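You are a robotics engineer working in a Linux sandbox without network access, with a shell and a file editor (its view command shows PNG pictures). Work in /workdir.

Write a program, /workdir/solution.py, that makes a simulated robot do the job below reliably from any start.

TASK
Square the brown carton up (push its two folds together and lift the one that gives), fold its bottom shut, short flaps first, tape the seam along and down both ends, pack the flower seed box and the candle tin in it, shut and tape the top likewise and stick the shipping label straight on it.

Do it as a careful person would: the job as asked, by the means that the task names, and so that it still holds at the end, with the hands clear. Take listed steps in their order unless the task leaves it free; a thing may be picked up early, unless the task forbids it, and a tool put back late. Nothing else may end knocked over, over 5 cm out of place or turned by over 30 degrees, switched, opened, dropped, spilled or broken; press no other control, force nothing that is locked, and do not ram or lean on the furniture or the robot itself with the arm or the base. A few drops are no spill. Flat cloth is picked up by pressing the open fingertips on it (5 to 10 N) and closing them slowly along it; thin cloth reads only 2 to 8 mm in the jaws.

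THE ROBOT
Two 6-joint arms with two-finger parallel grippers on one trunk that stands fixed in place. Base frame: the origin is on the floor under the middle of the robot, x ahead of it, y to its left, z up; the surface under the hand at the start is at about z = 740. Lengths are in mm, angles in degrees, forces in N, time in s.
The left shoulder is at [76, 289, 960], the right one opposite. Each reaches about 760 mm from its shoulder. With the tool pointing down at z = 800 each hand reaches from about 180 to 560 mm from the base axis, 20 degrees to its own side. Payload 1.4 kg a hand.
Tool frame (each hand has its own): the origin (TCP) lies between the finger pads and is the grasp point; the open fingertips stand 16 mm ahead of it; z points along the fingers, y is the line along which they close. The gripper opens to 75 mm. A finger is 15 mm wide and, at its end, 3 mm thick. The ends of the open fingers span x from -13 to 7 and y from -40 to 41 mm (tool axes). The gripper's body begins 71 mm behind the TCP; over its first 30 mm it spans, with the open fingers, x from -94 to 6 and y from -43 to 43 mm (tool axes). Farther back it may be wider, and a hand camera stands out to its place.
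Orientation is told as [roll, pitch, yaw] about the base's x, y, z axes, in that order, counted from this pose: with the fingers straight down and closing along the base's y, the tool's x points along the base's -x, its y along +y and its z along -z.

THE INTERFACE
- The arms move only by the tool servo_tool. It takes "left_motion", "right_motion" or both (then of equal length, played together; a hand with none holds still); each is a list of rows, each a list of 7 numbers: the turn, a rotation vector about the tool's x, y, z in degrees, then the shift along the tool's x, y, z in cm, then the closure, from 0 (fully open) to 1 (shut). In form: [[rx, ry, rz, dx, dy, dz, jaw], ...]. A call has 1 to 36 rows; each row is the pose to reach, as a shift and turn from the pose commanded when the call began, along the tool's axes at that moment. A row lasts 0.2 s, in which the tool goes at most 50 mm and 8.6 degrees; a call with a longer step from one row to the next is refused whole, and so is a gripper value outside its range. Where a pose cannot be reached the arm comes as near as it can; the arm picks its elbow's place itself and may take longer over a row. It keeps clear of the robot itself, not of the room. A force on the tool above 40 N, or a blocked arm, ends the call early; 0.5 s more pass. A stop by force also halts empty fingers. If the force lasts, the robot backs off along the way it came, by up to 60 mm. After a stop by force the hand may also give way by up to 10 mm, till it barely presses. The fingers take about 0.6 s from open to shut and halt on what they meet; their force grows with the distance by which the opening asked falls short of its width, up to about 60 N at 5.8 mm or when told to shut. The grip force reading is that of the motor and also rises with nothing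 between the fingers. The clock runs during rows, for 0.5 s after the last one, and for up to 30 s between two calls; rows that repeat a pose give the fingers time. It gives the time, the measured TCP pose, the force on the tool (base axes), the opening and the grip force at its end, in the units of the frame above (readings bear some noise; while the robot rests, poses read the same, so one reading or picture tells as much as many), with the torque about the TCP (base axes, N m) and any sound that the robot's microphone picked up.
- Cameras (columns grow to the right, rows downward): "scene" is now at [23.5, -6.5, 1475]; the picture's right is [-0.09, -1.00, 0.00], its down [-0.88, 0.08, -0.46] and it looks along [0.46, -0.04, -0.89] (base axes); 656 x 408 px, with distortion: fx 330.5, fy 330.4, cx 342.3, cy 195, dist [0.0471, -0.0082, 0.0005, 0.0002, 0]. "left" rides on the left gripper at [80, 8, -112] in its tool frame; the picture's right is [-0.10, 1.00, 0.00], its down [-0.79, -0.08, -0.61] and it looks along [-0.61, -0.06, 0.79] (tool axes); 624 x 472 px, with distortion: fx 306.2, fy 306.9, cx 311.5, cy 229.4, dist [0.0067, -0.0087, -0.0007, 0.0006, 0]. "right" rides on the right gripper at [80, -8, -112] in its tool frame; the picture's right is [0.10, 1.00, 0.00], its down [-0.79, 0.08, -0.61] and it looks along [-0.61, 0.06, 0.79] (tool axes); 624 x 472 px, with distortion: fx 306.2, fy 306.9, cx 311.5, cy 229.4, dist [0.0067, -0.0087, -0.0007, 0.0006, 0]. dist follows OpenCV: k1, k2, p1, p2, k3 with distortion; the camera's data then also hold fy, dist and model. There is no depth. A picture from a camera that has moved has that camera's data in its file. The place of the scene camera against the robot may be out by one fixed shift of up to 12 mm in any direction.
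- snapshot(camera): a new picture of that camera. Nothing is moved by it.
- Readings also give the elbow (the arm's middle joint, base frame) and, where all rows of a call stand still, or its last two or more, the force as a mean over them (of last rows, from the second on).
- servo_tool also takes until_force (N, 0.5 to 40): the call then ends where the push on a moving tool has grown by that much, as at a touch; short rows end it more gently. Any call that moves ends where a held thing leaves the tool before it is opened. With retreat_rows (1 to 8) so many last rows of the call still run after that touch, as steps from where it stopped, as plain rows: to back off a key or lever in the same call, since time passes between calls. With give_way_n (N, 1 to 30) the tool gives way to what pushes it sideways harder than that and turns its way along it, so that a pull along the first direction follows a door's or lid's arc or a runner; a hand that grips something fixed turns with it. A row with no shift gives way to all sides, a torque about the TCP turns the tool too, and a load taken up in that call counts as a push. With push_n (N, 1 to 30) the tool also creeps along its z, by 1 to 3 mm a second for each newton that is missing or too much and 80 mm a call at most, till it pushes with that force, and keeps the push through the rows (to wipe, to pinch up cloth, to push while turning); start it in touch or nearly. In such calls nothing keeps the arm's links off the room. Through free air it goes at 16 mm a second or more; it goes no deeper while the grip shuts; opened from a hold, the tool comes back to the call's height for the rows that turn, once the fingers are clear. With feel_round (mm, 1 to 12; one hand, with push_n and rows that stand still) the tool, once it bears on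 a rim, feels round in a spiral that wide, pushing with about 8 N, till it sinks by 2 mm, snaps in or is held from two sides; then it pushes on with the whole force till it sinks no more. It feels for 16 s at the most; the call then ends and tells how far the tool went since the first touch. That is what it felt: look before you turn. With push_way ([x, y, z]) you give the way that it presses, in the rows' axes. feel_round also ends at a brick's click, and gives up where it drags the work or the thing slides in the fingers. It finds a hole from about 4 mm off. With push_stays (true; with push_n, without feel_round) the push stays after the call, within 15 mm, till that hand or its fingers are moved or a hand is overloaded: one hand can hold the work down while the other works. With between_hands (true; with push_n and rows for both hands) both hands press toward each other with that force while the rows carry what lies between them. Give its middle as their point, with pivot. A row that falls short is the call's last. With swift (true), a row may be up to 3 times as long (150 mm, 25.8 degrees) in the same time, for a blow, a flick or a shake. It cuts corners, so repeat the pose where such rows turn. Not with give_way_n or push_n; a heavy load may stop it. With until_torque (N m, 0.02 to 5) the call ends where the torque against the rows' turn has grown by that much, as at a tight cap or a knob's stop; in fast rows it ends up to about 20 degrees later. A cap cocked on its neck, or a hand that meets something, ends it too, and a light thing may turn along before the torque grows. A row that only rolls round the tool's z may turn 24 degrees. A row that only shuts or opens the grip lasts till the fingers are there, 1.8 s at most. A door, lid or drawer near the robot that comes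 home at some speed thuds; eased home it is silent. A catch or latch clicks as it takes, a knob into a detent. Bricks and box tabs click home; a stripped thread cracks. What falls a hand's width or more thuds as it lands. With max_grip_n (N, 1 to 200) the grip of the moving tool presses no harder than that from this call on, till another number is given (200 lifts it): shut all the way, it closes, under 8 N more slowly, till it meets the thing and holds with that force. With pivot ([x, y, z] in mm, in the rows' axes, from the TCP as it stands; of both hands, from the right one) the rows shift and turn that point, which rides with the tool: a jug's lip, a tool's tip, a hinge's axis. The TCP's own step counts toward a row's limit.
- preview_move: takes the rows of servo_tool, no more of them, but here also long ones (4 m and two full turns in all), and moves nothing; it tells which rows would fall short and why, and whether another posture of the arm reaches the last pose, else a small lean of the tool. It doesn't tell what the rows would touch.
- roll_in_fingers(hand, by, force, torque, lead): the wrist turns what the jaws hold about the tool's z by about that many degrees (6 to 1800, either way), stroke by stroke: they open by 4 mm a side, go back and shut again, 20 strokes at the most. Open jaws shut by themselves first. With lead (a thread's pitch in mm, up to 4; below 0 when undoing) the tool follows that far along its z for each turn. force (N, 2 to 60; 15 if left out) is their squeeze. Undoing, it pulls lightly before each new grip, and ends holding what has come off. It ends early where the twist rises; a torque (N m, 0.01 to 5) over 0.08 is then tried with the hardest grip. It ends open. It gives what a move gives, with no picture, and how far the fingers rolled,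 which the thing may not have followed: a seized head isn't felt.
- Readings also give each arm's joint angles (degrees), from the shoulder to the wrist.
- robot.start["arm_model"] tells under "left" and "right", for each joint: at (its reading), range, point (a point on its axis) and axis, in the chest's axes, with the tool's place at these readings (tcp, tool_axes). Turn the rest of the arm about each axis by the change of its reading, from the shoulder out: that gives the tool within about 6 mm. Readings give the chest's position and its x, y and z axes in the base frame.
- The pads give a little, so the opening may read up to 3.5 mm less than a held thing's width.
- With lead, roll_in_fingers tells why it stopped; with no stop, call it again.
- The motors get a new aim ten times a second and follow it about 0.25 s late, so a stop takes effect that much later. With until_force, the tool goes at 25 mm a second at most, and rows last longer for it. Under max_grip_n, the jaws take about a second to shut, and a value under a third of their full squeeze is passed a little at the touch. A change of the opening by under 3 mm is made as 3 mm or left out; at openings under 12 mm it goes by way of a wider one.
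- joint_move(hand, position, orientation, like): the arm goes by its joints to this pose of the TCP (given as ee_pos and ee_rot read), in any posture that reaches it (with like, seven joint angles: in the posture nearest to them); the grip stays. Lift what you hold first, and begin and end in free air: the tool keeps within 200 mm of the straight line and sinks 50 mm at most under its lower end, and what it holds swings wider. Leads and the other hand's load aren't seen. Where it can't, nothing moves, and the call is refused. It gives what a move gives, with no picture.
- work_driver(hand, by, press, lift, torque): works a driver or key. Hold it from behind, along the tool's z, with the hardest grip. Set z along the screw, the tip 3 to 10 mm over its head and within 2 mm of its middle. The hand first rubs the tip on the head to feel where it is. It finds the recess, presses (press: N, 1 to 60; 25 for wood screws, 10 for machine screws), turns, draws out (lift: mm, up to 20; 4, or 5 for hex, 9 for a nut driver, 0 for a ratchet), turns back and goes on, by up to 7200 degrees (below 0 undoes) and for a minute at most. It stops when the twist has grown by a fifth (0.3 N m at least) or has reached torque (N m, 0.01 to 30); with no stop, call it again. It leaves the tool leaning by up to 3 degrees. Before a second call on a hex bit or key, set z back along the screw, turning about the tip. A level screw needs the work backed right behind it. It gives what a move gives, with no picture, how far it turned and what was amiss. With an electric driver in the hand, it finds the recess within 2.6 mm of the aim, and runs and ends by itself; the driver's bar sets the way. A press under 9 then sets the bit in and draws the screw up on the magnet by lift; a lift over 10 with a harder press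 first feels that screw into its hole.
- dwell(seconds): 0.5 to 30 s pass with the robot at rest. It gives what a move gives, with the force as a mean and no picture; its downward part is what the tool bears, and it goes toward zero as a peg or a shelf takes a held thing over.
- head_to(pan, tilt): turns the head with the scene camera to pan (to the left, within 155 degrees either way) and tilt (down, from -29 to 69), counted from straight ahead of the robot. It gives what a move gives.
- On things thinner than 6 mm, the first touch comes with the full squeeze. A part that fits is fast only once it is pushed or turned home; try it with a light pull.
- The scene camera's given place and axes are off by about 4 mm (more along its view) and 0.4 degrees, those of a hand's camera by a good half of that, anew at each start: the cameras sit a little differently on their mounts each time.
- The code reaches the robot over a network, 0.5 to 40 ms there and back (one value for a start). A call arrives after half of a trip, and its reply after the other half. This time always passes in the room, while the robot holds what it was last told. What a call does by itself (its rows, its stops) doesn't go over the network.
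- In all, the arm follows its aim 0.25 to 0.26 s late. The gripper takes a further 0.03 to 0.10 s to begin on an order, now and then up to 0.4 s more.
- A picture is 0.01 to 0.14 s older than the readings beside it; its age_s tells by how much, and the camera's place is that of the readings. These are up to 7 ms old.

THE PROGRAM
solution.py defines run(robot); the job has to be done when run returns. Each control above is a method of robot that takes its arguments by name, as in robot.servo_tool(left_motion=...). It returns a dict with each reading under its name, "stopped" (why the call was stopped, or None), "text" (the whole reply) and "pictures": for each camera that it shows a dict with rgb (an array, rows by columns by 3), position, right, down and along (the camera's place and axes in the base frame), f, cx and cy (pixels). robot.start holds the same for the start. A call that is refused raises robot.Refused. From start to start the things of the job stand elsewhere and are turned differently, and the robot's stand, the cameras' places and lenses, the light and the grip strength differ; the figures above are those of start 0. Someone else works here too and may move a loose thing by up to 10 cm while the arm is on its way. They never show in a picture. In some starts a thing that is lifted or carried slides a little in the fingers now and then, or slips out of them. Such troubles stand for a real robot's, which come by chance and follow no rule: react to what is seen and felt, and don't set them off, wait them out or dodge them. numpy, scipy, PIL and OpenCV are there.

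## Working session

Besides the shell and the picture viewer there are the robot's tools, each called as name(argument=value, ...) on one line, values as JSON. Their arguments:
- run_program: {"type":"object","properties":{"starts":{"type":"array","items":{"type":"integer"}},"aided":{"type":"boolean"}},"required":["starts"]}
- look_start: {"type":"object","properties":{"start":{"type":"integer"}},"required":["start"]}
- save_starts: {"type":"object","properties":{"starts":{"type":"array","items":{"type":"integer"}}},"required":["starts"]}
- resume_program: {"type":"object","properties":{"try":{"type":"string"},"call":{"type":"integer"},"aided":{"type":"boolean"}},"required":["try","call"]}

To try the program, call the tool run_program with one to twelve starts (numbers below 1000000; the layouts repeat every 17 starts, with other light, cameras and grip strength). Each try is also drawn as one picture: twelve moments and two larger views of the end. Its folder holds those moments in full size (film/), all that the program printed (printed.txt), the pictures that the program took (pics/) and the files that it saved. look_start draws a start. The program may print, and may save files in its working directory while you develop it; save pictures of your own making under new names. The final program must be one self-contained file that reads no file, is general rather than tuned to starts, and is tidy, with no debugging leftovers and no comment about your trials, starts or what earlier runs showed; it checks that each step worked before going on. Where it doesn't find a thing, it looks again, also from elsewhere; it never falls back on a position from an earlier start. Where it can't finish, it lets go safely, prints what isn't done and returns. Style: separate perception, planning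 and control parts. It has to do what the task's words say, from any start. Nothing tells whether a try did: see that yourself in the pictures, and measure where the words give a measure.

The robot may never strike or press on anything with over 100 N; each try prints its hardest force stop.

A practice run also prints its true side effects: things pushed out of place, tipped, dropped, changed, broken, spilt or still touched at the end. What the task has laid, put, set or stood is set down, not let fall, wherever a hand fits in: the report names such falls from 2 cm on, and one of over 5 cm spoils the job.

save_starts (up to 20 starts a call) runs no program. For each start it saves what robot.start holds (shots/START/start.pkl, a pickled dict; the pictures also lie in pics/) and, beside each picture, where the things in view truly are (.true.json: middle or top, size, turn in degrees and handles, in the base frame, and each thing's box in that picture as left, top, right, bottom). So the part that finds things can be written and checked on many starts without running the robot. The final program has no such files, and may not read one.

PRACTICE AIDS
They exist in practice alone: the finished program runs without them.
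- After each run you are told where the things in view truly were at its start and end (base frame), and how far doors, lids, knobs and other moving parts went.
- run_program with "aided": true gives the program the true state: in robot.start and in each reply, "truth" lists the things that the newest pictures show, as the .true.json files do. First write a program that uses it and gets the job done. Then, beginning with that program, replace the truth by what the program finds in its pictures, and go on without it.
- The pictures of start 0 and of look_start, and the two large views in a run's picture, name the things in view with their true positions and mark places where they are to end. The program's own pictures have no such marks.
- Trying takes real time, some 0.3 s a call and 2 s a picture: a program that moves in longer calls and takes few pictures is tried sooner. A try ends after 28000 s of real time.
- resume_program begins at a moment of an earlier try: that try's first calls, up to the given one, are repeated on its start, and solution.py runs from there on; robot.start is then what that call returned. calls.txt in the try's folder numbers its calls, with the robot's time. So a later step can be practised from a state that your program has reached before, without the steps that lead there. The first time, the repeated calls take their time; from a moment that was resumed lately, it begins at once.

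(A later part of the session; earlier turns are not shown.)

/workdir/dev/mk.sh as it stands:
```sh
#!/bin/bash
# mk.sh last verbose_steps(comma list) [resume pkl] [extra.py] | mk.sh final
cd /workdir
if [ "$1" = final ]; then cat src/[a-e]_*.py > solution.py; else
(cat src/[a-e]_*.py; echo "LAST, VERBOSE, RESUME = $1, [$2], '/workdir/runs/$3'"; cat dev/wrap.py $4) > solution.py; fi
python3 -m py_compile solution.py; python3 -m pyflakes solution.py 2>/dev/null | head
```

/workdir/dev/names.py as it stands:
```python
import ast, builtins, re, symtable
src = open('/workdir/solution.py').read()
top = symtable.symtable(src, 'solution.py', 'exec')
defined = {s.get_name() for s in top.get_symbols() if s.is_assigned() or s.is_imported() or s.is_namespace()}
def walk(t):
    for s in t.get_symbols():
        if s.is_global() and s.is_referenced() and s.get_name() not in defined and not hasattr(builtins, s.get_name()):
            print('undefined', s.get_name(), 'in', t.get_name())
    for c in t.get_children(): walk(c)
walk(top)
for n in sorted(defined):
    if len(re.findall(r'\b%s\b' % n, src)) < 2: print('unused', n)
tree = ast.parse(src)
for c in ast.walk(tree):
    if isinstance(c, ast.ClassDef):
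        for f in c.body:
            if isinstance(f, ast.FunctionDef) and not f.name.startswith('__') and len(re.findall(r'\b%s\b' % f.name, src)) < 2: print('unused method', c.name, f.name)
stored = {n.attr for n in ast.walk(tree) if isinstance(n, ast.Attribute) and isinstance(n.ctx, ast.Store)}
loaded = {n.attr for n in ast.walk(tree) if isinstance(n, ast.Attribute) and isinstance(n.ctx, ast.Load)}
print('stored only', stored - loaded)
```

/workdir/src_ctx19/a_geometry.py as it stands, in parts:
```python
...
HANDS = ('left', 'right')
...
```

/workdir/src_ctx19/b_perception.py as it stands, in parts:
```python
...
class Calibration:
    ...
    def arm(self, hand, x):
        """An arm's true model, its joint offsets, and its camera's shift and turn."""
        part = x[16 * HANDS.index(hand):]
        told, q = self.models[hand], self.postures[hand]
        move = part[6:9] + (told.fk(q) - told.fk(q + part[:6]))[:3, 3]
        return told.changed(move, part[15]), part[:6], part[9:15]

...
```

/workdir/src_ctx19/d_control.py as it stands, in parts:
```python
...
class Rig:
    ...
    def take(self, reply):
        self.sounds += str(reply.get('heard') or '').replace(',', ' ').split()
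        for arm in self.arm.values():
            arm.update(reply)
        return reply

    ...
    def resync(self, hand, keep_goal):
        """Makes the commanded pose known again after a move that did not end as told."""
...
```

```bash
cd /workdir && sed -n 760,1080p src/e_job.py; cat dev/x_sync.py; cat dev/wrap.py
```

```text
        lifted = shift(0, 0, 35) @ np.array(frames) @ GUN_GRIP
        return comfort(self.rig.right, lifted, GUN_IN_HAND, [*self.tall, *self.carton_blocks(), *BODY])

    def gun_way(self):
        """Hand poses that carry the gun level and low from its place toward the carton."""
        frames = np.array([self.gun_home, *line(self.gun_home, self.gun_stop(), 12, 2)])
        ease = self.gun_ease(frames)
        return list(shift(0, 0, 35) @ frames[:1 + np.argmax(np.r_[ease[1:] < min(ease[0], 6) - 1, True])] @ self.holding['right'][1])

    def handy_near(self, gun):
        """The frame next to this one in which the gun is easiest to take."""
        steps = np.array(list(product((-18, 0, 18), (-18, 0, 18), range(-16, 17, 8))), float)
        frames = [on_table(*(place_of(gun) + step)) for step in steps]
        return frames[np.argmax(np.minimum(self.gun_ease(frames), 14) - 0.1 * np.linalg.norm(steps, axis=1))]

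    def drag_gun(self, goal):
        """Drags the gun by its handle toward a frame, as far as one grip allows."""
        rig = self.rig
        frames = np.array([self.gun @ OVER_GUN, self.gun, *line(self.gun, goal, 8, 3)])
        ease = {hand: comfort(arm, frames @ HANDLE_GRIPS[:, None], hand_balls(55), [*self.tall, *self.carton_blocks(), *BODY])
                for hand, arm in rig.arm.items()}
        least = {hand: np.minimum.accumulate(ease[hand].clip(max=14), 1) for hand in HANDS}
        worth = {hand: least[hand].clip(min=0).mean(1) - 20 * np.abs(HANDLE_GRIPS[:, 2, 1]) for hand in HANDS}
        hand = max(HANDS[::-1], key=lambda hand: worth[hand].max())
        i = worth[hand].argmax()
        grip, way = HANDLE_GRIPS[i], frames[2:][least[hand][i, 2:] > 2]
        if not len(way):
            raise OutOfReach('the tape gun is out of reach')
        self.grip_gun(hand, grip)
        rig.move({hand: way[-1] @ grip}, 8, 3)
        rig.insist({hand: unit(rig.arm[hand].lag)}, 8)
        rig.press(2, **{hand: 0 * Z})
        rig.jaws(hand, 55)
        rig.move({hand: way[-1] @ OVER_GUN @ grip}, 20)

    def right_gun(self):
        """Tells whether the gun lies so that it can be taken for taping; if not, drags it toward that."""
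        seen = self.find('tape gun', find_gun)
        self.gun, (flipped,) = seen.frame, seen.extra
        if flipped:
            raise Trouble('the tape gun lies upside down')
        if self.gun_home is None:
            self.gun_home = self.handy_near(self.gun)
        handy = self.gun_ease(self.gun) > min(self.gun_ease(self.gun_home) - 3, 10) - np.clip(self.drags - 1, 0, 2) * 2
        if handy and self.gun[1, 3] < max(self.places.bottom_along[1, 3] - 220, self.gun_home[1, 3] + 25):
            self.drags = 0
            return True
        self.drags += 1
        self.drag_gun(self.gun_home)
        return False

    def fetch_gun(self):
        """Tells whether the gun is ready to be taken. Where it is hidden or hemmed in, the carton makes room."""
        try:
            return self.right_gun()
        except (NotSeen, OutOfReach):
            if self.relocate(self.places.aside):
                raise
            return False

    def grip_gun(self, hand, grip):
        rig, in_view = self.rig, gun_shape if grip[0, 2] > 0 else handle_shape
        self.gun = self.reach_for(hand, 'tape gun', in_view, self.gun, OVER_GUN @ grip, grip, 55)
        rig.settle(hand, tries=1)
        if not 12 < rig.grip(hand, 18) < 36:
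            raise Trouble('the tape gun is not between the fingers')

    def take_gun(self):
        rig = self.rig
        self.grip_gun('right', GUN_GRIP)
        rig.grip('right', 200)
        self.holding['right'] = None, GUN_GRIP
        back = inv(GUN_GRIP)
        rig.right.carry(carried_balls(GUN_GRIP, GUN_BALLS), (*apply(back, (20, -5, 28)), 4.3), apply(back, ROLLER))
        rig.move(dict(right=shift(0, 0, 35) @ self.gun @ GUN_GRIP), 7)
        rig.come_to_rest()
        if rig.right.lag[2] < -10:
            self.set_gun_down(self.gun)
            raise Trouble('the tape gun turns in the fingers')

    def set_gun_down(self, frame):
        rig, goal = self.rig, frame @ self.holding['right'][1]
        rig.move(dict(right=shift(0, 0, -1) @ goal), 5)
        rig.right.carry()
        rig.move(dict(right=goal), rows=2)
        self.release('right', 45)
        self.gun = frame
        rig.move(dict(right=shift(0, 0, 80) @ goal), 20)

    def carry_gun(self, way):
        """Joins a low way at its nearest pose and follows it."""
        rig = self.rig
        first = np.argmin([apart(rig.right.goal, T) for T in way])
        obstacles = [TABLE_TOP, *self.tall, *feeder_blocks(self.feeder), *self.carton_blocks()]
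        rig.travel('right', way[first], obstacles, gentle=True)
        rig.play(dict(right=way[first:]))

    def put_gun_back(self):
        self.carry_gun(self.gun_way()[::-1])
        if self.rig.right.lag[2] > -6:
            self.rig.settle('right')
        self.set_gun_down(self.gun_home)

    def stow_gun(self):
        """Tells whether the gun lies in its place; if not, brings it there."""
        if self.fetch_gun():
            if apart(self.gun, self.gun_home) < 25:
                return True
            self.take_gun()
            self.put_gun_back()
        return False

    def placed_for_tape(self, upright):
        """Tells whether the carton stands where the gun has room behind it; if not, slides it there."""
        place = self.places.top_along if upright else self.places.bottom_along
        behind = [taping_key_poses(facing(frame, 0), upright)['right'][:2] for frame in (self.carton.frame, place)]
        here, there = comfort(self.rig.right, np.array(behind), GUN_IN_HAND, self.fixtures()).min(1)
        return self.relocate(place, 32 if here > min(there, 5) - 4 else 10)

    def tape_end(self, upright):
        self.observe('upright' if upright else 'inverted')
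        carton, empty = facing(self.carton.frame, 0), self.overview()
        laid = tape_length(empty, carton, SHUT_TOP[upright]) if self.strips and np.mean(self.carton.extra[2:]) > 70 else 0
        if laid > LONG + 35:
            self.gun_stowed = self.attempt(self.stow_gun)
            return True
        if self.strips > 3:
            raise Trouble('the tape does not hold')
        if not self.fetch_gun() or not self.placed_for_tape(upright):
            return False
        self.take_gun()
        self.carry_gun(self.gun_way())
        taping = Taping(self.rig, carton, upright, [LOW_THINGS, *self.tall], laid)
        taping.start(empty)
        self.holding['right'] = None, taping.grip
        self.confirm()
        self.strips += 1
        self.flaps = (88, 75, 75)
        taping.lay(NEAR_SLOPE - 4 * (laid > LONG))
        self.flaps = (88, 90, 90)
        self.put_gun_back()
        return False

    # Turning the carton over.

    def tumble(self):
        """Lifts the carton's near end between a pad of each hand, so that it swings onto the far one."""
        rig, carton = self.rig, facing(self.carton.frame, 0)
        for hand in HANDS[::-1]:
            self.go(hand, pads(carton, -88, 195, 55, 18)[hand], OPENING)
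        rig.move(pads(carton, *TUMBLE[0], 12), 15)
        rig.settle(*HANDS)
        self.confirm()
        rig.move(pads(carton, *TUMBLE[0], -2), rows=3)
        rig.move(pads(carton, *TUMBLE[0]), rows=4, push={hand: -4 * side * carton[:3, 1] for hand, side in SIDE.items()})
        for where in TUMBLE[1:]:
            rig.move(pads(carton, *where), 8, 3)
        self.state, self.carton.frame = 'tumbled', carton @ shift(35, 0, 0)
        rig.move(pads(carton, 25, 198, 80, 3), rows=4, push=dict(left=0 * Z, right=0 * Z))
        rig.move(pads(carton, 25, 205, 80, 15), 10)
        rig.move(pads(carton, 15, 260, 70, 30), 20)

    def turn_over(self):
        """The carton on its end has nearly the outline of one that is bottom up; the tape on its top tells them apart."""
        self.flaps = (0, 0, 0) if self.state == 'upright' else (88, 90, 90)
        if self.state == 'tumbled':
            seam = facing(self.fit_carton(self.overview(), 'inverted').frame, 0)
            self.state = 'inverted' if tape_length(self.overview(), seam, SHUT_TOP[False]) > LONG - 30 else 'tumbled'
        state = self.observe('upright', 'tumbled') if self.state == 'upright' else self.observe(self.state)
        if state == 'inverted':
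            self.tumble()
        elif state == 'tumbled':
            middle, place = self.places.bottom_along, self.places.top_across
            self.tip_up(middle, CLOSED_END, LONG + CARD / 2)
            self.state = 'upright'
            self.draw('right', carton_way(middle, place, self.at_table()))
        return state == 'upright'

    # The label.

    def room_for_label(self):
        """The nearest place for the carton at which it is not in the way of the hand that takes the label."""
        carton = facing(self.carton.frame, 0)

        def worth(aside):
            frame = shift(0, aside, 0) @ carton
            short = shift(0, -20 * np.sign(aside), 0) @ frame
            ease = min(plan_label(self.rig.arm, self.feeder, place, self.tall)[0] for place in (frame, short))
            return ease + min(carton_room([frame], self.fixtures()) - 15, 0) - 0.01 * abs(aside) - 6 * bool(aside)

        return shift(0, max((0, *range(-150, -29, 20), *range(30, 211, 20)), key=worth), 0) @ carton

    def take_label(self):
        """Pinches the label where it overhangs its feeder and peels it off."""
        rig = self.rig
        self.feeder = self.find('shipping label', find_feeder, 0.6).frame
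        place = self.room_for_label()
        if apart(place, self.carton.frame, 0) > 1:
            return self.slide(place)
        _, hand, style = plan_label(rig.arm, self.feeder, place, self.tall)
        ready = label_pose(BASE, -90, FEEDER_TOP + 75, 45, style)
        self.feeder = self.approach(hand, 'shipping label', feeder_shape, self.feeder, ready, 26)
        edge = find_label(rig.look(hand), self.feeder) @ shift(-57, 0, FEEDER_TOP)
        rig.move({hand: [label_pose(edge, -42, 30, 34, style), label_pose(edge, -40, 6, 28, style)]}, 20)
        rig.creep(hand, [label_pose(edge, x, 5, 27, style) for x in (-32, -24, -16, -9, 0)])
        if abs(rig.arm[hand].lag[2]) > 7 or rig.grip(hand, 15) > 3.5:
            rig.jaws(hand, 26)
            rig.move({hand: label_pose(edge, -30, 7, 30, style)}, 8)
            raise Trouble('the fingers have missed the label')
        rig.move({hand: [label_pose(edge, x, z, 30, style) for x, z in PEEL]}, 6)
        rig.arm[hand].carry(np.array([(0, 0, 60, 45.0)]))
        self.label_hand, self.label_pressed = (hand, style), False
        self.rest[hand] = label_pose(on_table(420, place[1, 3] + 330 * SIDE[hand], 0), 0, 240, 30, style)
        stayed = refine(self.overview(), label_shape(FEEDER_TOP), self.feeder)
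        if stayed.quality > 0.7 and apart(stayed.frame, self.feeder) < 40:
            self.label_gone(hand)
            raise Trouble('the label has not come off its feeder')

    def label_gone(self, hand):
        self.rig.arm[hand].carry()
        self.rest, self.label_hand = dict(PARK), None

    def dab(self, hand, label, meanwhile=lambda: None):
        """Presses the label down point by point; something else may be done while the first point is pinned."""
        rig = self.rig
        points, _ = dab_poses(rig.arm[hand], label, self.tall)
        rig.travel(hand, shift(0, 0, 40) @ points[0], self.in_transit(), 0)
        rig.settle(hand)
        for i, point in enumerate(points):
            rig.move({hand: [shift(0, 0, 20) @ point, point]}, 10)
            rig.press(**{hand: -5 * Z})
            if i == 0:
                meanwhile()
            rig.press(2, **{hand: 0 * Z})
            rig.move({hand: shift(0, 0, 20) @ point}, 12)
        self.label_pressed = True

    def lay_label(self):
        """Lowers the hanging label onto the top; the other hand pins it while the first lets go."""
        rig = self.rig
        hand, style = self.label_hand
        spot = label_spot(self.carton.frame, hand)
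        over = spot @ shift(-49, 0, 0)

        def let_go():
            rig.jaws(hand, 14)
            rig.move({hand: [label_pose(over, x, z, 30, style) for x, z in ((-10, 16), (-20, 15), (-35, 18))]}, 5)
            rig.move({hand: shift(-10, 60 * SIDE[hand], 35) @ rig.arm[hand].goal}, 12)
            self.park(hand)

        self.go(hand, label_pose(over, 0, 95, 30, style), gentle=True)
        rig.settle(hand)
        self.confirm()
        rig.move({hand: label_pose(over, 0, 17, 30, style)}, 6)
        self.label_gone(hand)
        self.dab(OTHER[hand], spot, let_go)

    def label(self):
        self.observe('upright')
        carton = facing(self.carton.frame, 0)
        guesses = [carton @ shift(x, y, 0) for x in range(-40, 41, 10) for y in range(-50, 51, 10)]
        stuck = search(self.overview(), label_shape(SHUT_TOP[True]), guesses)
        x, y, yaw = place_of(inv(carton) @ stuck.frame)
        if stuck.quality < 0.5 or abs(x) > 70 or abs(y) > 60:
            self.lay_label() if self.label_hand else self.take_label()
            return False
        if not self.label_pressed:
            self.dab('left' if stuck.frame[1, 3] > 0 else 'right', carton @ shift(x, y, SHUT_TOP[True]))
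            return False
        if abs(wrap(yaw, 180)) > 8:
            print('the label is not straight')
        return True

    # Getting out of trouble.

    def withdraw(self):
        """Lifts the hands clear of the work and sets down what they hold."""
        rig = self.rig
        for hand, arm in rig.arm.items():
            if hand in self.holding and (arm.width < 8 or not arm.gripping):
                self.release(hand, OPENING)
            if apart(arm.pose, self.rest[hand]) > 60:
                arm.goal, arm.push, arm.trim = arm.pose, np.zeros(3), np.zeros(6)
                keep = hand in self.holding or self.rest[hand] is not PARK[hand]
                rig.move({hand: arm.pose}, rows=4, gaps=None if keep else {hand: max(arm.gap, min(arm.width + 12, OPENING))})
                rig.move({hand: shift(0, 0, 50) @ arm.goal @ shift(0, 0, -30)}, 15)
        for hand, (item, _) in list(self.holding.items()):
            self.put_down(hand) if item else self.put_gun_back()
        self.view = None
        self.park()

    def attempt(self, step):
        troubles = 0
        for _ in range(14):
            try:
                if step():
                    return True
            except Trouble as trouble:
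                print('trouble:', trouble)
                troubles += 1
                for _ in range(3):
                    try:
                        self.withdraw()
                        break
                    except Trouble as more:
                        print('trouble:', more)
                if troubles > 4:
                    break
        return False


def run(robot):
    job = Job(robot)
    steps = job.steps()
    for i, (_, step) in enumerate(steps):
        if not job.attempt(step):
            print('not done:', '; '.join(name for name, _ in steps[i:]))
            return
    print('done' if job.gun_stowed else 'done, but the tape gun is not back in its place')
def fixup(job):
    job.rig.take(job.rig.robot.start); job.view = None
    for h in HANDS: job.rig.resync(h, False); job.rig.arm[h].gap = job.rig.arm[h].width
    job.flaps = (88, 48, 48)


# ---- dev wrapper
import pickle, os, time, traceback
np.set_printoptions(precision=1, suppress=True, linewidth=200)
LOG = open('log.txt', 'w')
def log(*a):
    print(f'{CLOCK[0]} {CLOCK[1]:.0f}s', *a, file=LOG, flush=True)
CLOCK = [0, 0.0]
TRUTH = {}
class Proxy:
    def __init__(s, robot): s._r = robot; s.start = robot.start; s.Refused = robot.Refused
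    def __getattr__(s, n):
        f = getattr(s._r, n)
        def call(**k):
            r = f(**k); CLOCK[0] += 1
            if 'time_s' in r: CLOCK[1] = r['time_s']
            if n == 'preview_move' and 'fall short' in r['text']: log('SHORT', r['text'][:170])
            if n == 'servo_tool' and 'out of reach' in r['text']: log('REACH', r['text'][r['text'].index('out of reach') - 11:][:190].split(chr(10))[0])
            if n == 'joint_move': log('RESYNC', k['hand'])
            if r.get('stopped'):
                log('STOP', r['stopped'][:150], *[(h, ints(r[h + '_ee_pos']), ints(r[h + '_ee_rot']), 'F', ints(r[h + '_force']), 'q', ints(r[h + '_joint angles'])) for h in HANDS if h + '_motion' in k])
                if 'blocked' in r['stopped']: pickle.dump((k, {x: r[x] for x in r if x != 'pictures'}, s.before), open(f'blocked{CLOCK[0]}.pkl', 'wb'))
            if 'left_ee_pos' in r: s.before = {x: r[x] for x in r if x != 'pictures'}
            if r.get('heard') and r['heard'] not in ('rip', 'snap'): log('HEARD', r['heard'])
            if n == 'snapshot':
                TRUTH.update({t['name']: t for t in r.get('truth') or []}); s.last = r
                if k['camera'] == 'scene' and r.get('truth'): log('   pic', brief(r['truth']))
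            if n == 'servo_tool':
                s.forces = {h: np.array(r[h + '_force']) for h in HANDS}
                for h in HANDS:
                    if np.linalg.norm(s.forces[h]) > 28: log('FORCE', h, ints(s.forces[h]), 'at', ints(r[h + '_ee_pos']), 'q', ints(r[h + '_joint angles']))
            return r
        return call
def brief(truth):
    out = {}
    for t in truth:
        n = t['name']
        if 'now' in t:
            k = ''.join(x[0] for x in n.split()[2:4]).upper().replace('W', 'w'); v = t['now']
            if k == 'Bw': v = 180 - v
            if k[1] == 'w': k = 'w'
            if abs(v) > 1.5: out[k] = f'{k}={v:.0f}'
        elif n == 'brown carton': out['~'] = f"c{[int(x) for x in t['centre']]} y{t['yaw']:.0f} t{t['tilt']}"
    return ' '.join(out[k] for k in sorted(out))
def true_of(name):
    t = TRUTH.get(name)
    return vec(*t['centre'][:2], t['yaw']) if t else None
def traced(cls, name, show):
    f = getattr(cls, name)
    def g(self, *a, **k):
        r = f(self, *a, **k); m = show(self, r, *a, **k)
        if m is not None: log(name, *m)
        return r
    setattr(cls, name, g)
traced(Job, 'find', lambda j, r, name, *a, **k: (name, place_of(r.frame), np.round(r.extra), f'q{r.quality:.2f}', *(['true', true_of(name)] if name in TRUTH else [])))
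traced(Job, 'approach', lambda j, r, hand, name, *a: (hand, name, place_of(r)))
traced(Job, 'observe', lambda j, r, *a: (r,) if len(a) > 1 else None)
traced(Rig, 'held_up', lambda g, r, hand, by: (ints(g.arm[hand].lag),))
traced(Rig, 'grip', lambda g, r, hand, f: (hand, r, g.robot.before[hand + '_grip_force'], ints(g.arm[hand].lag)))
traced(Rig, 'insist', lambda g, r, ways, *a, **k: [f'{g.arm[h].push @ w:.0f}N {g.arm[h].lag @ w:.0f}/{ints(g.arm[h].lag)}' for h, w in ways.items()])
traced(Calibration, 'extended', lambda _, r, *a: (lambda c: (c.places[-1] - true_of('brown carton') if TRUTH else c.places[-1], ''.join(n[0] for n in r[1]), 'L', c.x[:6], c.x[6:9], round(c.x[15], 1), 'R', c.x[16:22], c.x[22:25], round(c.x[31], 1), round(c.x[38], 3)))(r[0]))
traced(Job, 'plan_places', lambda j, r: ([place_of(getattr(j.places, k)).round().astype(int).tolist() for k in ('flat', 'bottom_across', 'bottom_along', 'top_across', 'top_along')],))
traced(Job, 'best_grip', lambda j, r, hand, item, *a: (hand, item.name, round(r[1], 1)))
traced(Taping, 'roll', lambda t, r, x, z, *a, **k: (round(x), z, (t.roller() - [0, 0, t.top]).round(), ''.join(w[0] for w in r)))
_find_label, _plan_label = find_label, plan_label
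def find_label(v, f):
    r = _find_label(v, f); log('label', place_of(r), 'z', round(r[2, 3] - TABLE, 1)); return r
_refine, _tape_length, _find_roller = refine, tape_length, find_roller
def tape_length(*a):
    r = _tape_length(*a); log('tape length', round(r - LONG)); return r
def find_roller(*a):
    r = _find_roller(*a); log('roller off', r); return r
def refine(*a, **k):
    r = _refine(*a, **k)
    import sys
    if sys._getframe(1).f_code.co_name in ('confirm', 'approach', 'descend', 'find_roller'): log('  refit', f'q{r.quality:.2f} d{apart(r.frame, a[2]):.0f}')
    return r
STEP = [0]
def ints(v): return ','.join(str(int(round(x))) for x in v)
traced(Rig, 'play', lambda g, r, paths, *a, **k: [f"{h[0].upper()} {ints(apply(g.arm[h].pose, g.arm[h].point))} lag {ints(g.arm[h].lag)} F {ints(g.robot.forces[h])} |" for h in paths] if STEP[0] in VERBOSE else None)
def touch(g, r, paths, *a, **k):
    tips = {h: apply(g.arm[h].goal, (1.5, 0, 15))[2] - TABLE for h in paths}
    if len(paths) == 2 and max(tips.values()) < 2 and g.left.push[2] < -1.5:
        return ['TOUCH'] + [(apply(g.arm[h].pose, (1.5, 0, 15)) - apply(g.arm[h].goal, (1.5, 0, 15)) * (1, 1, 0) - TABLE * Z) for h in HANDS]
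traced(Rig, 'play', touch)
_settle = Rig.settle
def settle(g, *hs, **k):
    try: _settle(g, *hs, **k)
    except Trouble: log('settle', *[(h, ints(g.arm[h].goal[:3, 3]), 'lag', ints(g.arm[h].lag), ints(g.arm[h].q - g.arm[h].offset)) for h in hs]); raise
Rig.settle = settle
_print = print
def print(*a, **k):
    if 'file' not in k: log('!!', *a)
    _print(*a, **k)
class Pick(pickle.Pickler):
    def persistent_id(s, o):
        if isinstance(o, Proxy): return 'robot'
        if callable(o) and getattr(o, '__name__', '') in globals() and not isinstance(o, type): return o.__name__
        if isinstance(o, type) and globals().get(o.__name__) is o: return o.__name__
        if isinstance(o, View): return 'None'
def run(robot):
    robot = Proxy(robot); first = 0
    if robot.start['time_s'] > 0.5:
        class Un(pickle.Unpickler):
            def persistent_load(s, n): return robot if n == 'robot' else None if n == 'None' else globals()[n]
        first, CLOCK[:], job = Un(open(RESUME, 'rb')).load()
        fresh = make_items()
        for a, b in zip(job.items, fresh): a.way, a.lean, a.force, a.off_middle = b.way, b.lean, b.force, b.off_middle
        if first <= 6: job.rig.calibration.tips = {}
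        job.rest = dict(PARK)
        job.__dict__.setdefault('drags', 0); job.__dict__.setdefault('squarings', 0); 'poster' in job.__dict__ and setattr(job, 'backdrop', poster_blocks(job.poster)); job.__dict__.setdefault('short_leans', (0, 0)); job.__dict__.setdefault('label_pressed', False)
        if job.places and not hasattr(job.places, 'aside'): job.places.aside = choose_place(job.rig.arm, job.table, job.fixtures(), vec(360, -20, 0), 60, (0,), patch((-115, -80), (115, 80)), ())
        if 'fixup' in globals(): fixup(job)
    else:
        job = Job(robot)
    steps = job.steps()
    for i, (name, step) in list(enumerate(steps))[first:LAST]:
        Pick(open(f'state{i}.pkl', 'wb')).dump((i, CLOCK, job))
        STEP[0] = i; log('== step', i, name); _print(f'[{i}:{CLOCK[0]}]', end=' ')
        try:
            if not job.attempt(step):
                print('not done:', name); return
        except Exception:
            print(traceback.format_exc()[-700:]); return
    Pick(open(f'state{i + 1}.pkl', 'wb')).dump((i + 1, CLOCK, job))
    print('end', CLOCK)
```

```bash
cd /workdir && cat runs/134_start175/printed.txt | head -30; grep -n "== step 12" -A40 runs/134_start175/log.txt | cut -c1-200 | head -70; sed -n 738,750p runs/134_start175/calls.txt | cut -c1-150
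```

```text
[0:0] [1:6] [2:51] [3:51] [4:90] [5:125] [6:149] [7:197] [8:250] [9:270] [10:428] [11:662] [12:730] trouble: the flower seed box has been moved
trouble: the flower seed box is not between the fingers
trouble: the flower seed box is not between the fingers
trouble: the left hand is held up by something
trouble: the flower seed box is not between the fingers
not done: pack the flower seed box
227:730 758s == step 12 pack the flower seed box
228-730 758s find carton [384.8 -42.8 -90.7] [92.  2.  2.  1.] q0.93
229-730 758s find flower seed box [381.5 214.4  61. ] [] q0.75
230-730 758s best_grip left flower seed box 15.3
231-732 767s held_up -3,2,-2
232-736 769s !! trouble: the flower seed box has been moved
233-742 778s held_up -3,-1,0
234-743 778s find carton [385.  -42.8 -90.6] [92.  2.  2.  1.] q0.92
235-743 778s find flower seed box [412.6 138.7  61.6] [] q0.64
236-743 778s best_grip left flower seed box -27.6
237-743 778s best_grip left flower seed box 4.6
238-743 778s best_grip right flower seed box -31.0
239-745 782s held_up -3,-2,0
240-751 785s approach left flower seed box [410.2 140.3  61.6]
241-763 792s grip left 47.4 8.8 -5,1,-4
242-763 792s !! trouble: the flower seed box is not between the fingers
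243-769 799s held_up -4,-1,-1
244-770 799s find carton [384.9 -42.7 -90.8] [92.  2.  2. -2.] q0.92
245-770 799s find flower seed box [420.5 132.2  60.2] [] q0.64
246-770 799s best_grip left flower seed box -33.2
247-770 799s best_grip left flower seed box -0.4
248-770 799s best_grip right flower seed box -36.6
249-772 803s held_up -1,-1,2
250-780 806s approach left flower seed box [418.5 133.7  59.9]
251-792 814s grip left 46.6 7.9 -8,0,-5
252-792 814s !! trouble: the flower seed box is not between the fingers
253-798 821s held_up 0,-3,1
254-799 821s find carton [384.9 -42.7 -90.5] [92.  2.  2.  1.] q0.93
255-802 824s find flower seed box [429.1 125.4  59.3] [] q0.61
256-802 824s best_grip left flower seed box -39.4
257-802 824s best_grip left flower seed box -9.2
258-802 824s best_grip right flower seed box -42.1
259-805 832s held_up -46,7,7
260-806 833s RESYNC left
261-812 836s settle ('left', '459,153,840', 'lag', '-39,7,13', '13,63,46,86,57,-112')
262-812 836s !! trouble: the left hand is held up by something
263-820 848s held_up 1,0,1
264-821 848s find carton [384.9 -42.6 -90.7] [92.  2.  2.  1.] q0.93
265-821 848s find flower seed box [428.9 125.1  59.4] [] q0.62
266-821 848s best_grip left flower seed box -39.9
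267-821 848s best_grip left flower seed box -6.7
738 770.1 s servo_tool
739 770.1 s preview_move
740 771.9 s servo_tool
741 772.3 s preview_move
742 778.2 s servo_tool
743 778.2 s snapshot
744 779.4 s preview_move
745 782.3 s servo_tool
746 782.3 s preview_move
747 783.0 s servo_tool
748 783.0 s preview_move
749 783.8 s servo_tool
750 784.8 s dwell
```

```bash
cd /workdir && cat > dev/x_sync0.py <<'E'
def fixup(job):
    job.rig.take(job.rig.robot.start); job.view = None
    for h in HANDS: job.rig.resync(h, False); job.rig.arm[h].gap = job.rig.arm[h].width
E
dev/mk.sh 17 "" 134_start175/state12.pkl dev/x_sync0.py
```

```text
(no output)
```

resume_program(try="134_start175", call=742)

```text
start 175: the program ran to its end; ended at 1373 s after 628 calls; force stops 0; side effects: none; picture: runs/138_start175/film.png
truly, at the start (base frame, mm): brown carton middle [475.0, -182.0, 742.0], turned -65.0 degrees; flower seed box middle [421.0, 6.0, 760.0], turned 166.0 degrees; brown carton inside top [435.0, -201.0, 818.0], turned -65.0 degrees; candle tin middle [580.0, 129.0, 761.0], turned 157.0 degrees; shipping label middle [657.0, -62.0, 815.0], turned -60.0 degrees; brown carton left bottom flap middle [383.0, -186.0, 748.0], turned to 0.0 degrees (shut 90.0, open 0.0); brown carton front bottom flap middle [395.0, -220.0, 742.0], turned to 0.0 degrees (shut 90.0, open 0.0); brown carton left wall middle [460.0, -150.0, 748.0], turned to 2.0 degrees (shut 90.0, open 0.0); brown carton back bottom flap middle [459.0, -355.0, 751.0], turned to 0.0 degrees (shut 90.0, open 0.0); brown carton left top flap middle [537.0, -114.0, 748.0], turned to 0.0 degrees (shut 90.0, open 0.0); brown carton back wall middle [539.0, -317.0, 751.0], turned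 to 178.0 degrees (shut 90.0, open 0.0); brown carton front top flap middle [555.0, -144.0, 742.0], turned to 0.0 degrees (shut 90.0, open 0.0); brown carton back top flap middle [620.0, -279.0, 751.0], turned to 0.0 degrees (shut 90.0, open 0.0); spare tape roll middle [485.0, 255.0, 764.0], turned -90.0 degrees; label feeder middle [679.0, -49.0, 777.0], turned -60.0 degrees
truly, at the end (base frame, mm): brown carton middle [461.0, -27.0, 792.0], turned -175.0 degrees; brown carton inside top [455.0, 50.0, 748.0], turned -175.0 degrees; candle tin middle [436.0, 70.0, 766.0], turned -68.0 degrees; shipping label middle [455.0, 27.0, 845.0], turned -84.0 degrees; brown carton right top flap middle [379.0, 44.0, 839.0], turned to 90.0 degrees (shut 90.0, open 0.0); brown carton back top flap middle [447.0, 88.0, 843.0], turned to 90.2 degrees (shut 90.0, open 0.0); brown carton back wall middle [443.0, 126.0, 792.0], turned to 91.8 degrees (shut 90.0, open 0.0); brown carton right wall middle [341.0, 40.0, 792.0], turned to 88.2 degrees (shut 90.0, open 0.0); spare tape roll middle [485.0, 255.0, 764.0], turned -90.0 degrees; brown carton front top flap middle [458.0, 11.0, 843.0], turned to 90.3 degrees (shut 90.0, open 0.0); brown carton left top flap middle [526.0, 55.0, 839.0], turned to 90.0 degrees (shut 90.0, open 0.0)
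truly, parts that move: brown carton left bottom flap turns from 90 (shut) to 0 (open) degrees: 0 at the start, 0 to 144.4 on the way, 89.7 at the end; brown carton front bottom flap turns from 90 (shut) to 0 (open) degrees: 0 at the start, -0.7 to 90.3 on the way, 90 at the end; brown carton left wall turns from 90 (shut) to 0 (open) degrees: 2 at the start, 2 to 135 on the way, 88.2 at the end; brown carton back bottom flap turns from 90 (shut) to 0 (open) degrees: 0 at the start, -13.9 to 90.3 on the way, 90 at the end; brown carton left top flap turns from 90 (shut) to 0 (open) degrees: 0 at the start, 0 to 147.7 on the way, 90 at the end; brown carton back wall turns from 90 (shut) to 0 (open) degrees: 178 at the start, 45 to 178 on the way, 91.8 at the end; brown carton front top flap turns from 90 (shut) to 0 (open) degrees: 0 at the start, -2.3 to 90.3 on the way, 90.3 at the end; brown carton back top flap turns from 90 (shut) to 0 (open) degrees: 0 at the start, -0.8 to 90.3 on the way, 90.2 at the end
[12:732] [13:858] [14:903] [15:1053] [16:1223] end [1358, 1373.0]
```

```bash
cd /workdir && head -50 runs/138_start175/log.txt | cut -c1-160; dev/mk.sh final; python3 dev/names.py; wc -l solution.py
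```

```text
731 779s RESYNC left
732 780s RESYNC right
732 780s == step 12 pack the flower seed box
733 780s find carton [384.7 -42.8 -90.6] [92.  2.  2.  1.] q0.93
733 780s find flower seed box [412.7 138.7  61.7] [] q0.65
733 780s best_grip left flower seed box -27.7
735 787s held_up 0,-1,-3
740 789s   refit q0.87 d0
744 794s grip right 3.0 17.8 0,1,0
752 807s held_up 0,1,-4
753 807s find carton [ 379.7 -142.9  -89.9] [91.  3.  2.  1.] q0.94
753 807s find flower seed box [412.4 137.9  62.4] [] q0.83
753 807s best_grip left flower seed box 16.0
753 807s best_grip right flower seed box 6.8
755 810s held_up -1,5,-4
763 814s approach left flower seed box [411.8 140.4  61.8]
775 823s grip left 41.4 12.2 2,-1,3
781 836s held_up 2,0,4
797 850s held_up 0,-1,-2
798 850s find carton [ 379.6 -142.8  -89.9] [91.  3.  2.  1.] q0.94
800 858s held_up 1,1,0
801 858s   refit q0.91 d0
805 864s grip right 3.0 17.8 1,0,0
813 876s held_up 1,0,-2
814 876s find carton [395.2 -39.1 -90.1] [92.  2.  2. -0.] q0.93
814 876s find flower seed box [382.7 212.7  60.6] [] q0.76
814 876s best_grip left flower seed box 15.3
816 884s held_up -3,0,-2
820 886s approach left flower seed box [378.2 207.5  60.6]
832 895s grip left 41.4 12.6 0,0,2
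836 904s held_up 3,-3,6
843 906s   refit q0.89 d1
845 908s held_up -2,1,-1
847 910s held_up -1,2,-2
849 911s held_up 0,1,-1
851 913s held_up -1,1,-2
857 922s held_up -3,-1,-3
858 922s find carton [395.1 -39.1 -90. ] [92.  2.  2.  1.] q0.81
858 922s == step 13 pack the candle tin
858 922s find carton [395.  -39.1 -90. ] [92.  2.  2.  2.] q0.81
858 922s find candle tin [536.1 173.1   9.6] [] q0.85
858 922s best_grip left candle tin 10.0
860 927s held_up -7,1,-7
866 930s approach left candle tin [536.2 172.2   9.6]
877 939s grip left 54.4 15.8 0,1,2
881 948s held_up 0,-1,4
888 950s   refit q0.77 d0
890 953s held_up 1,-1,0
892 954s held_up 0,1,-4
894 956s held_up -2,5,-3
stored only set()
2845 solution.py
```

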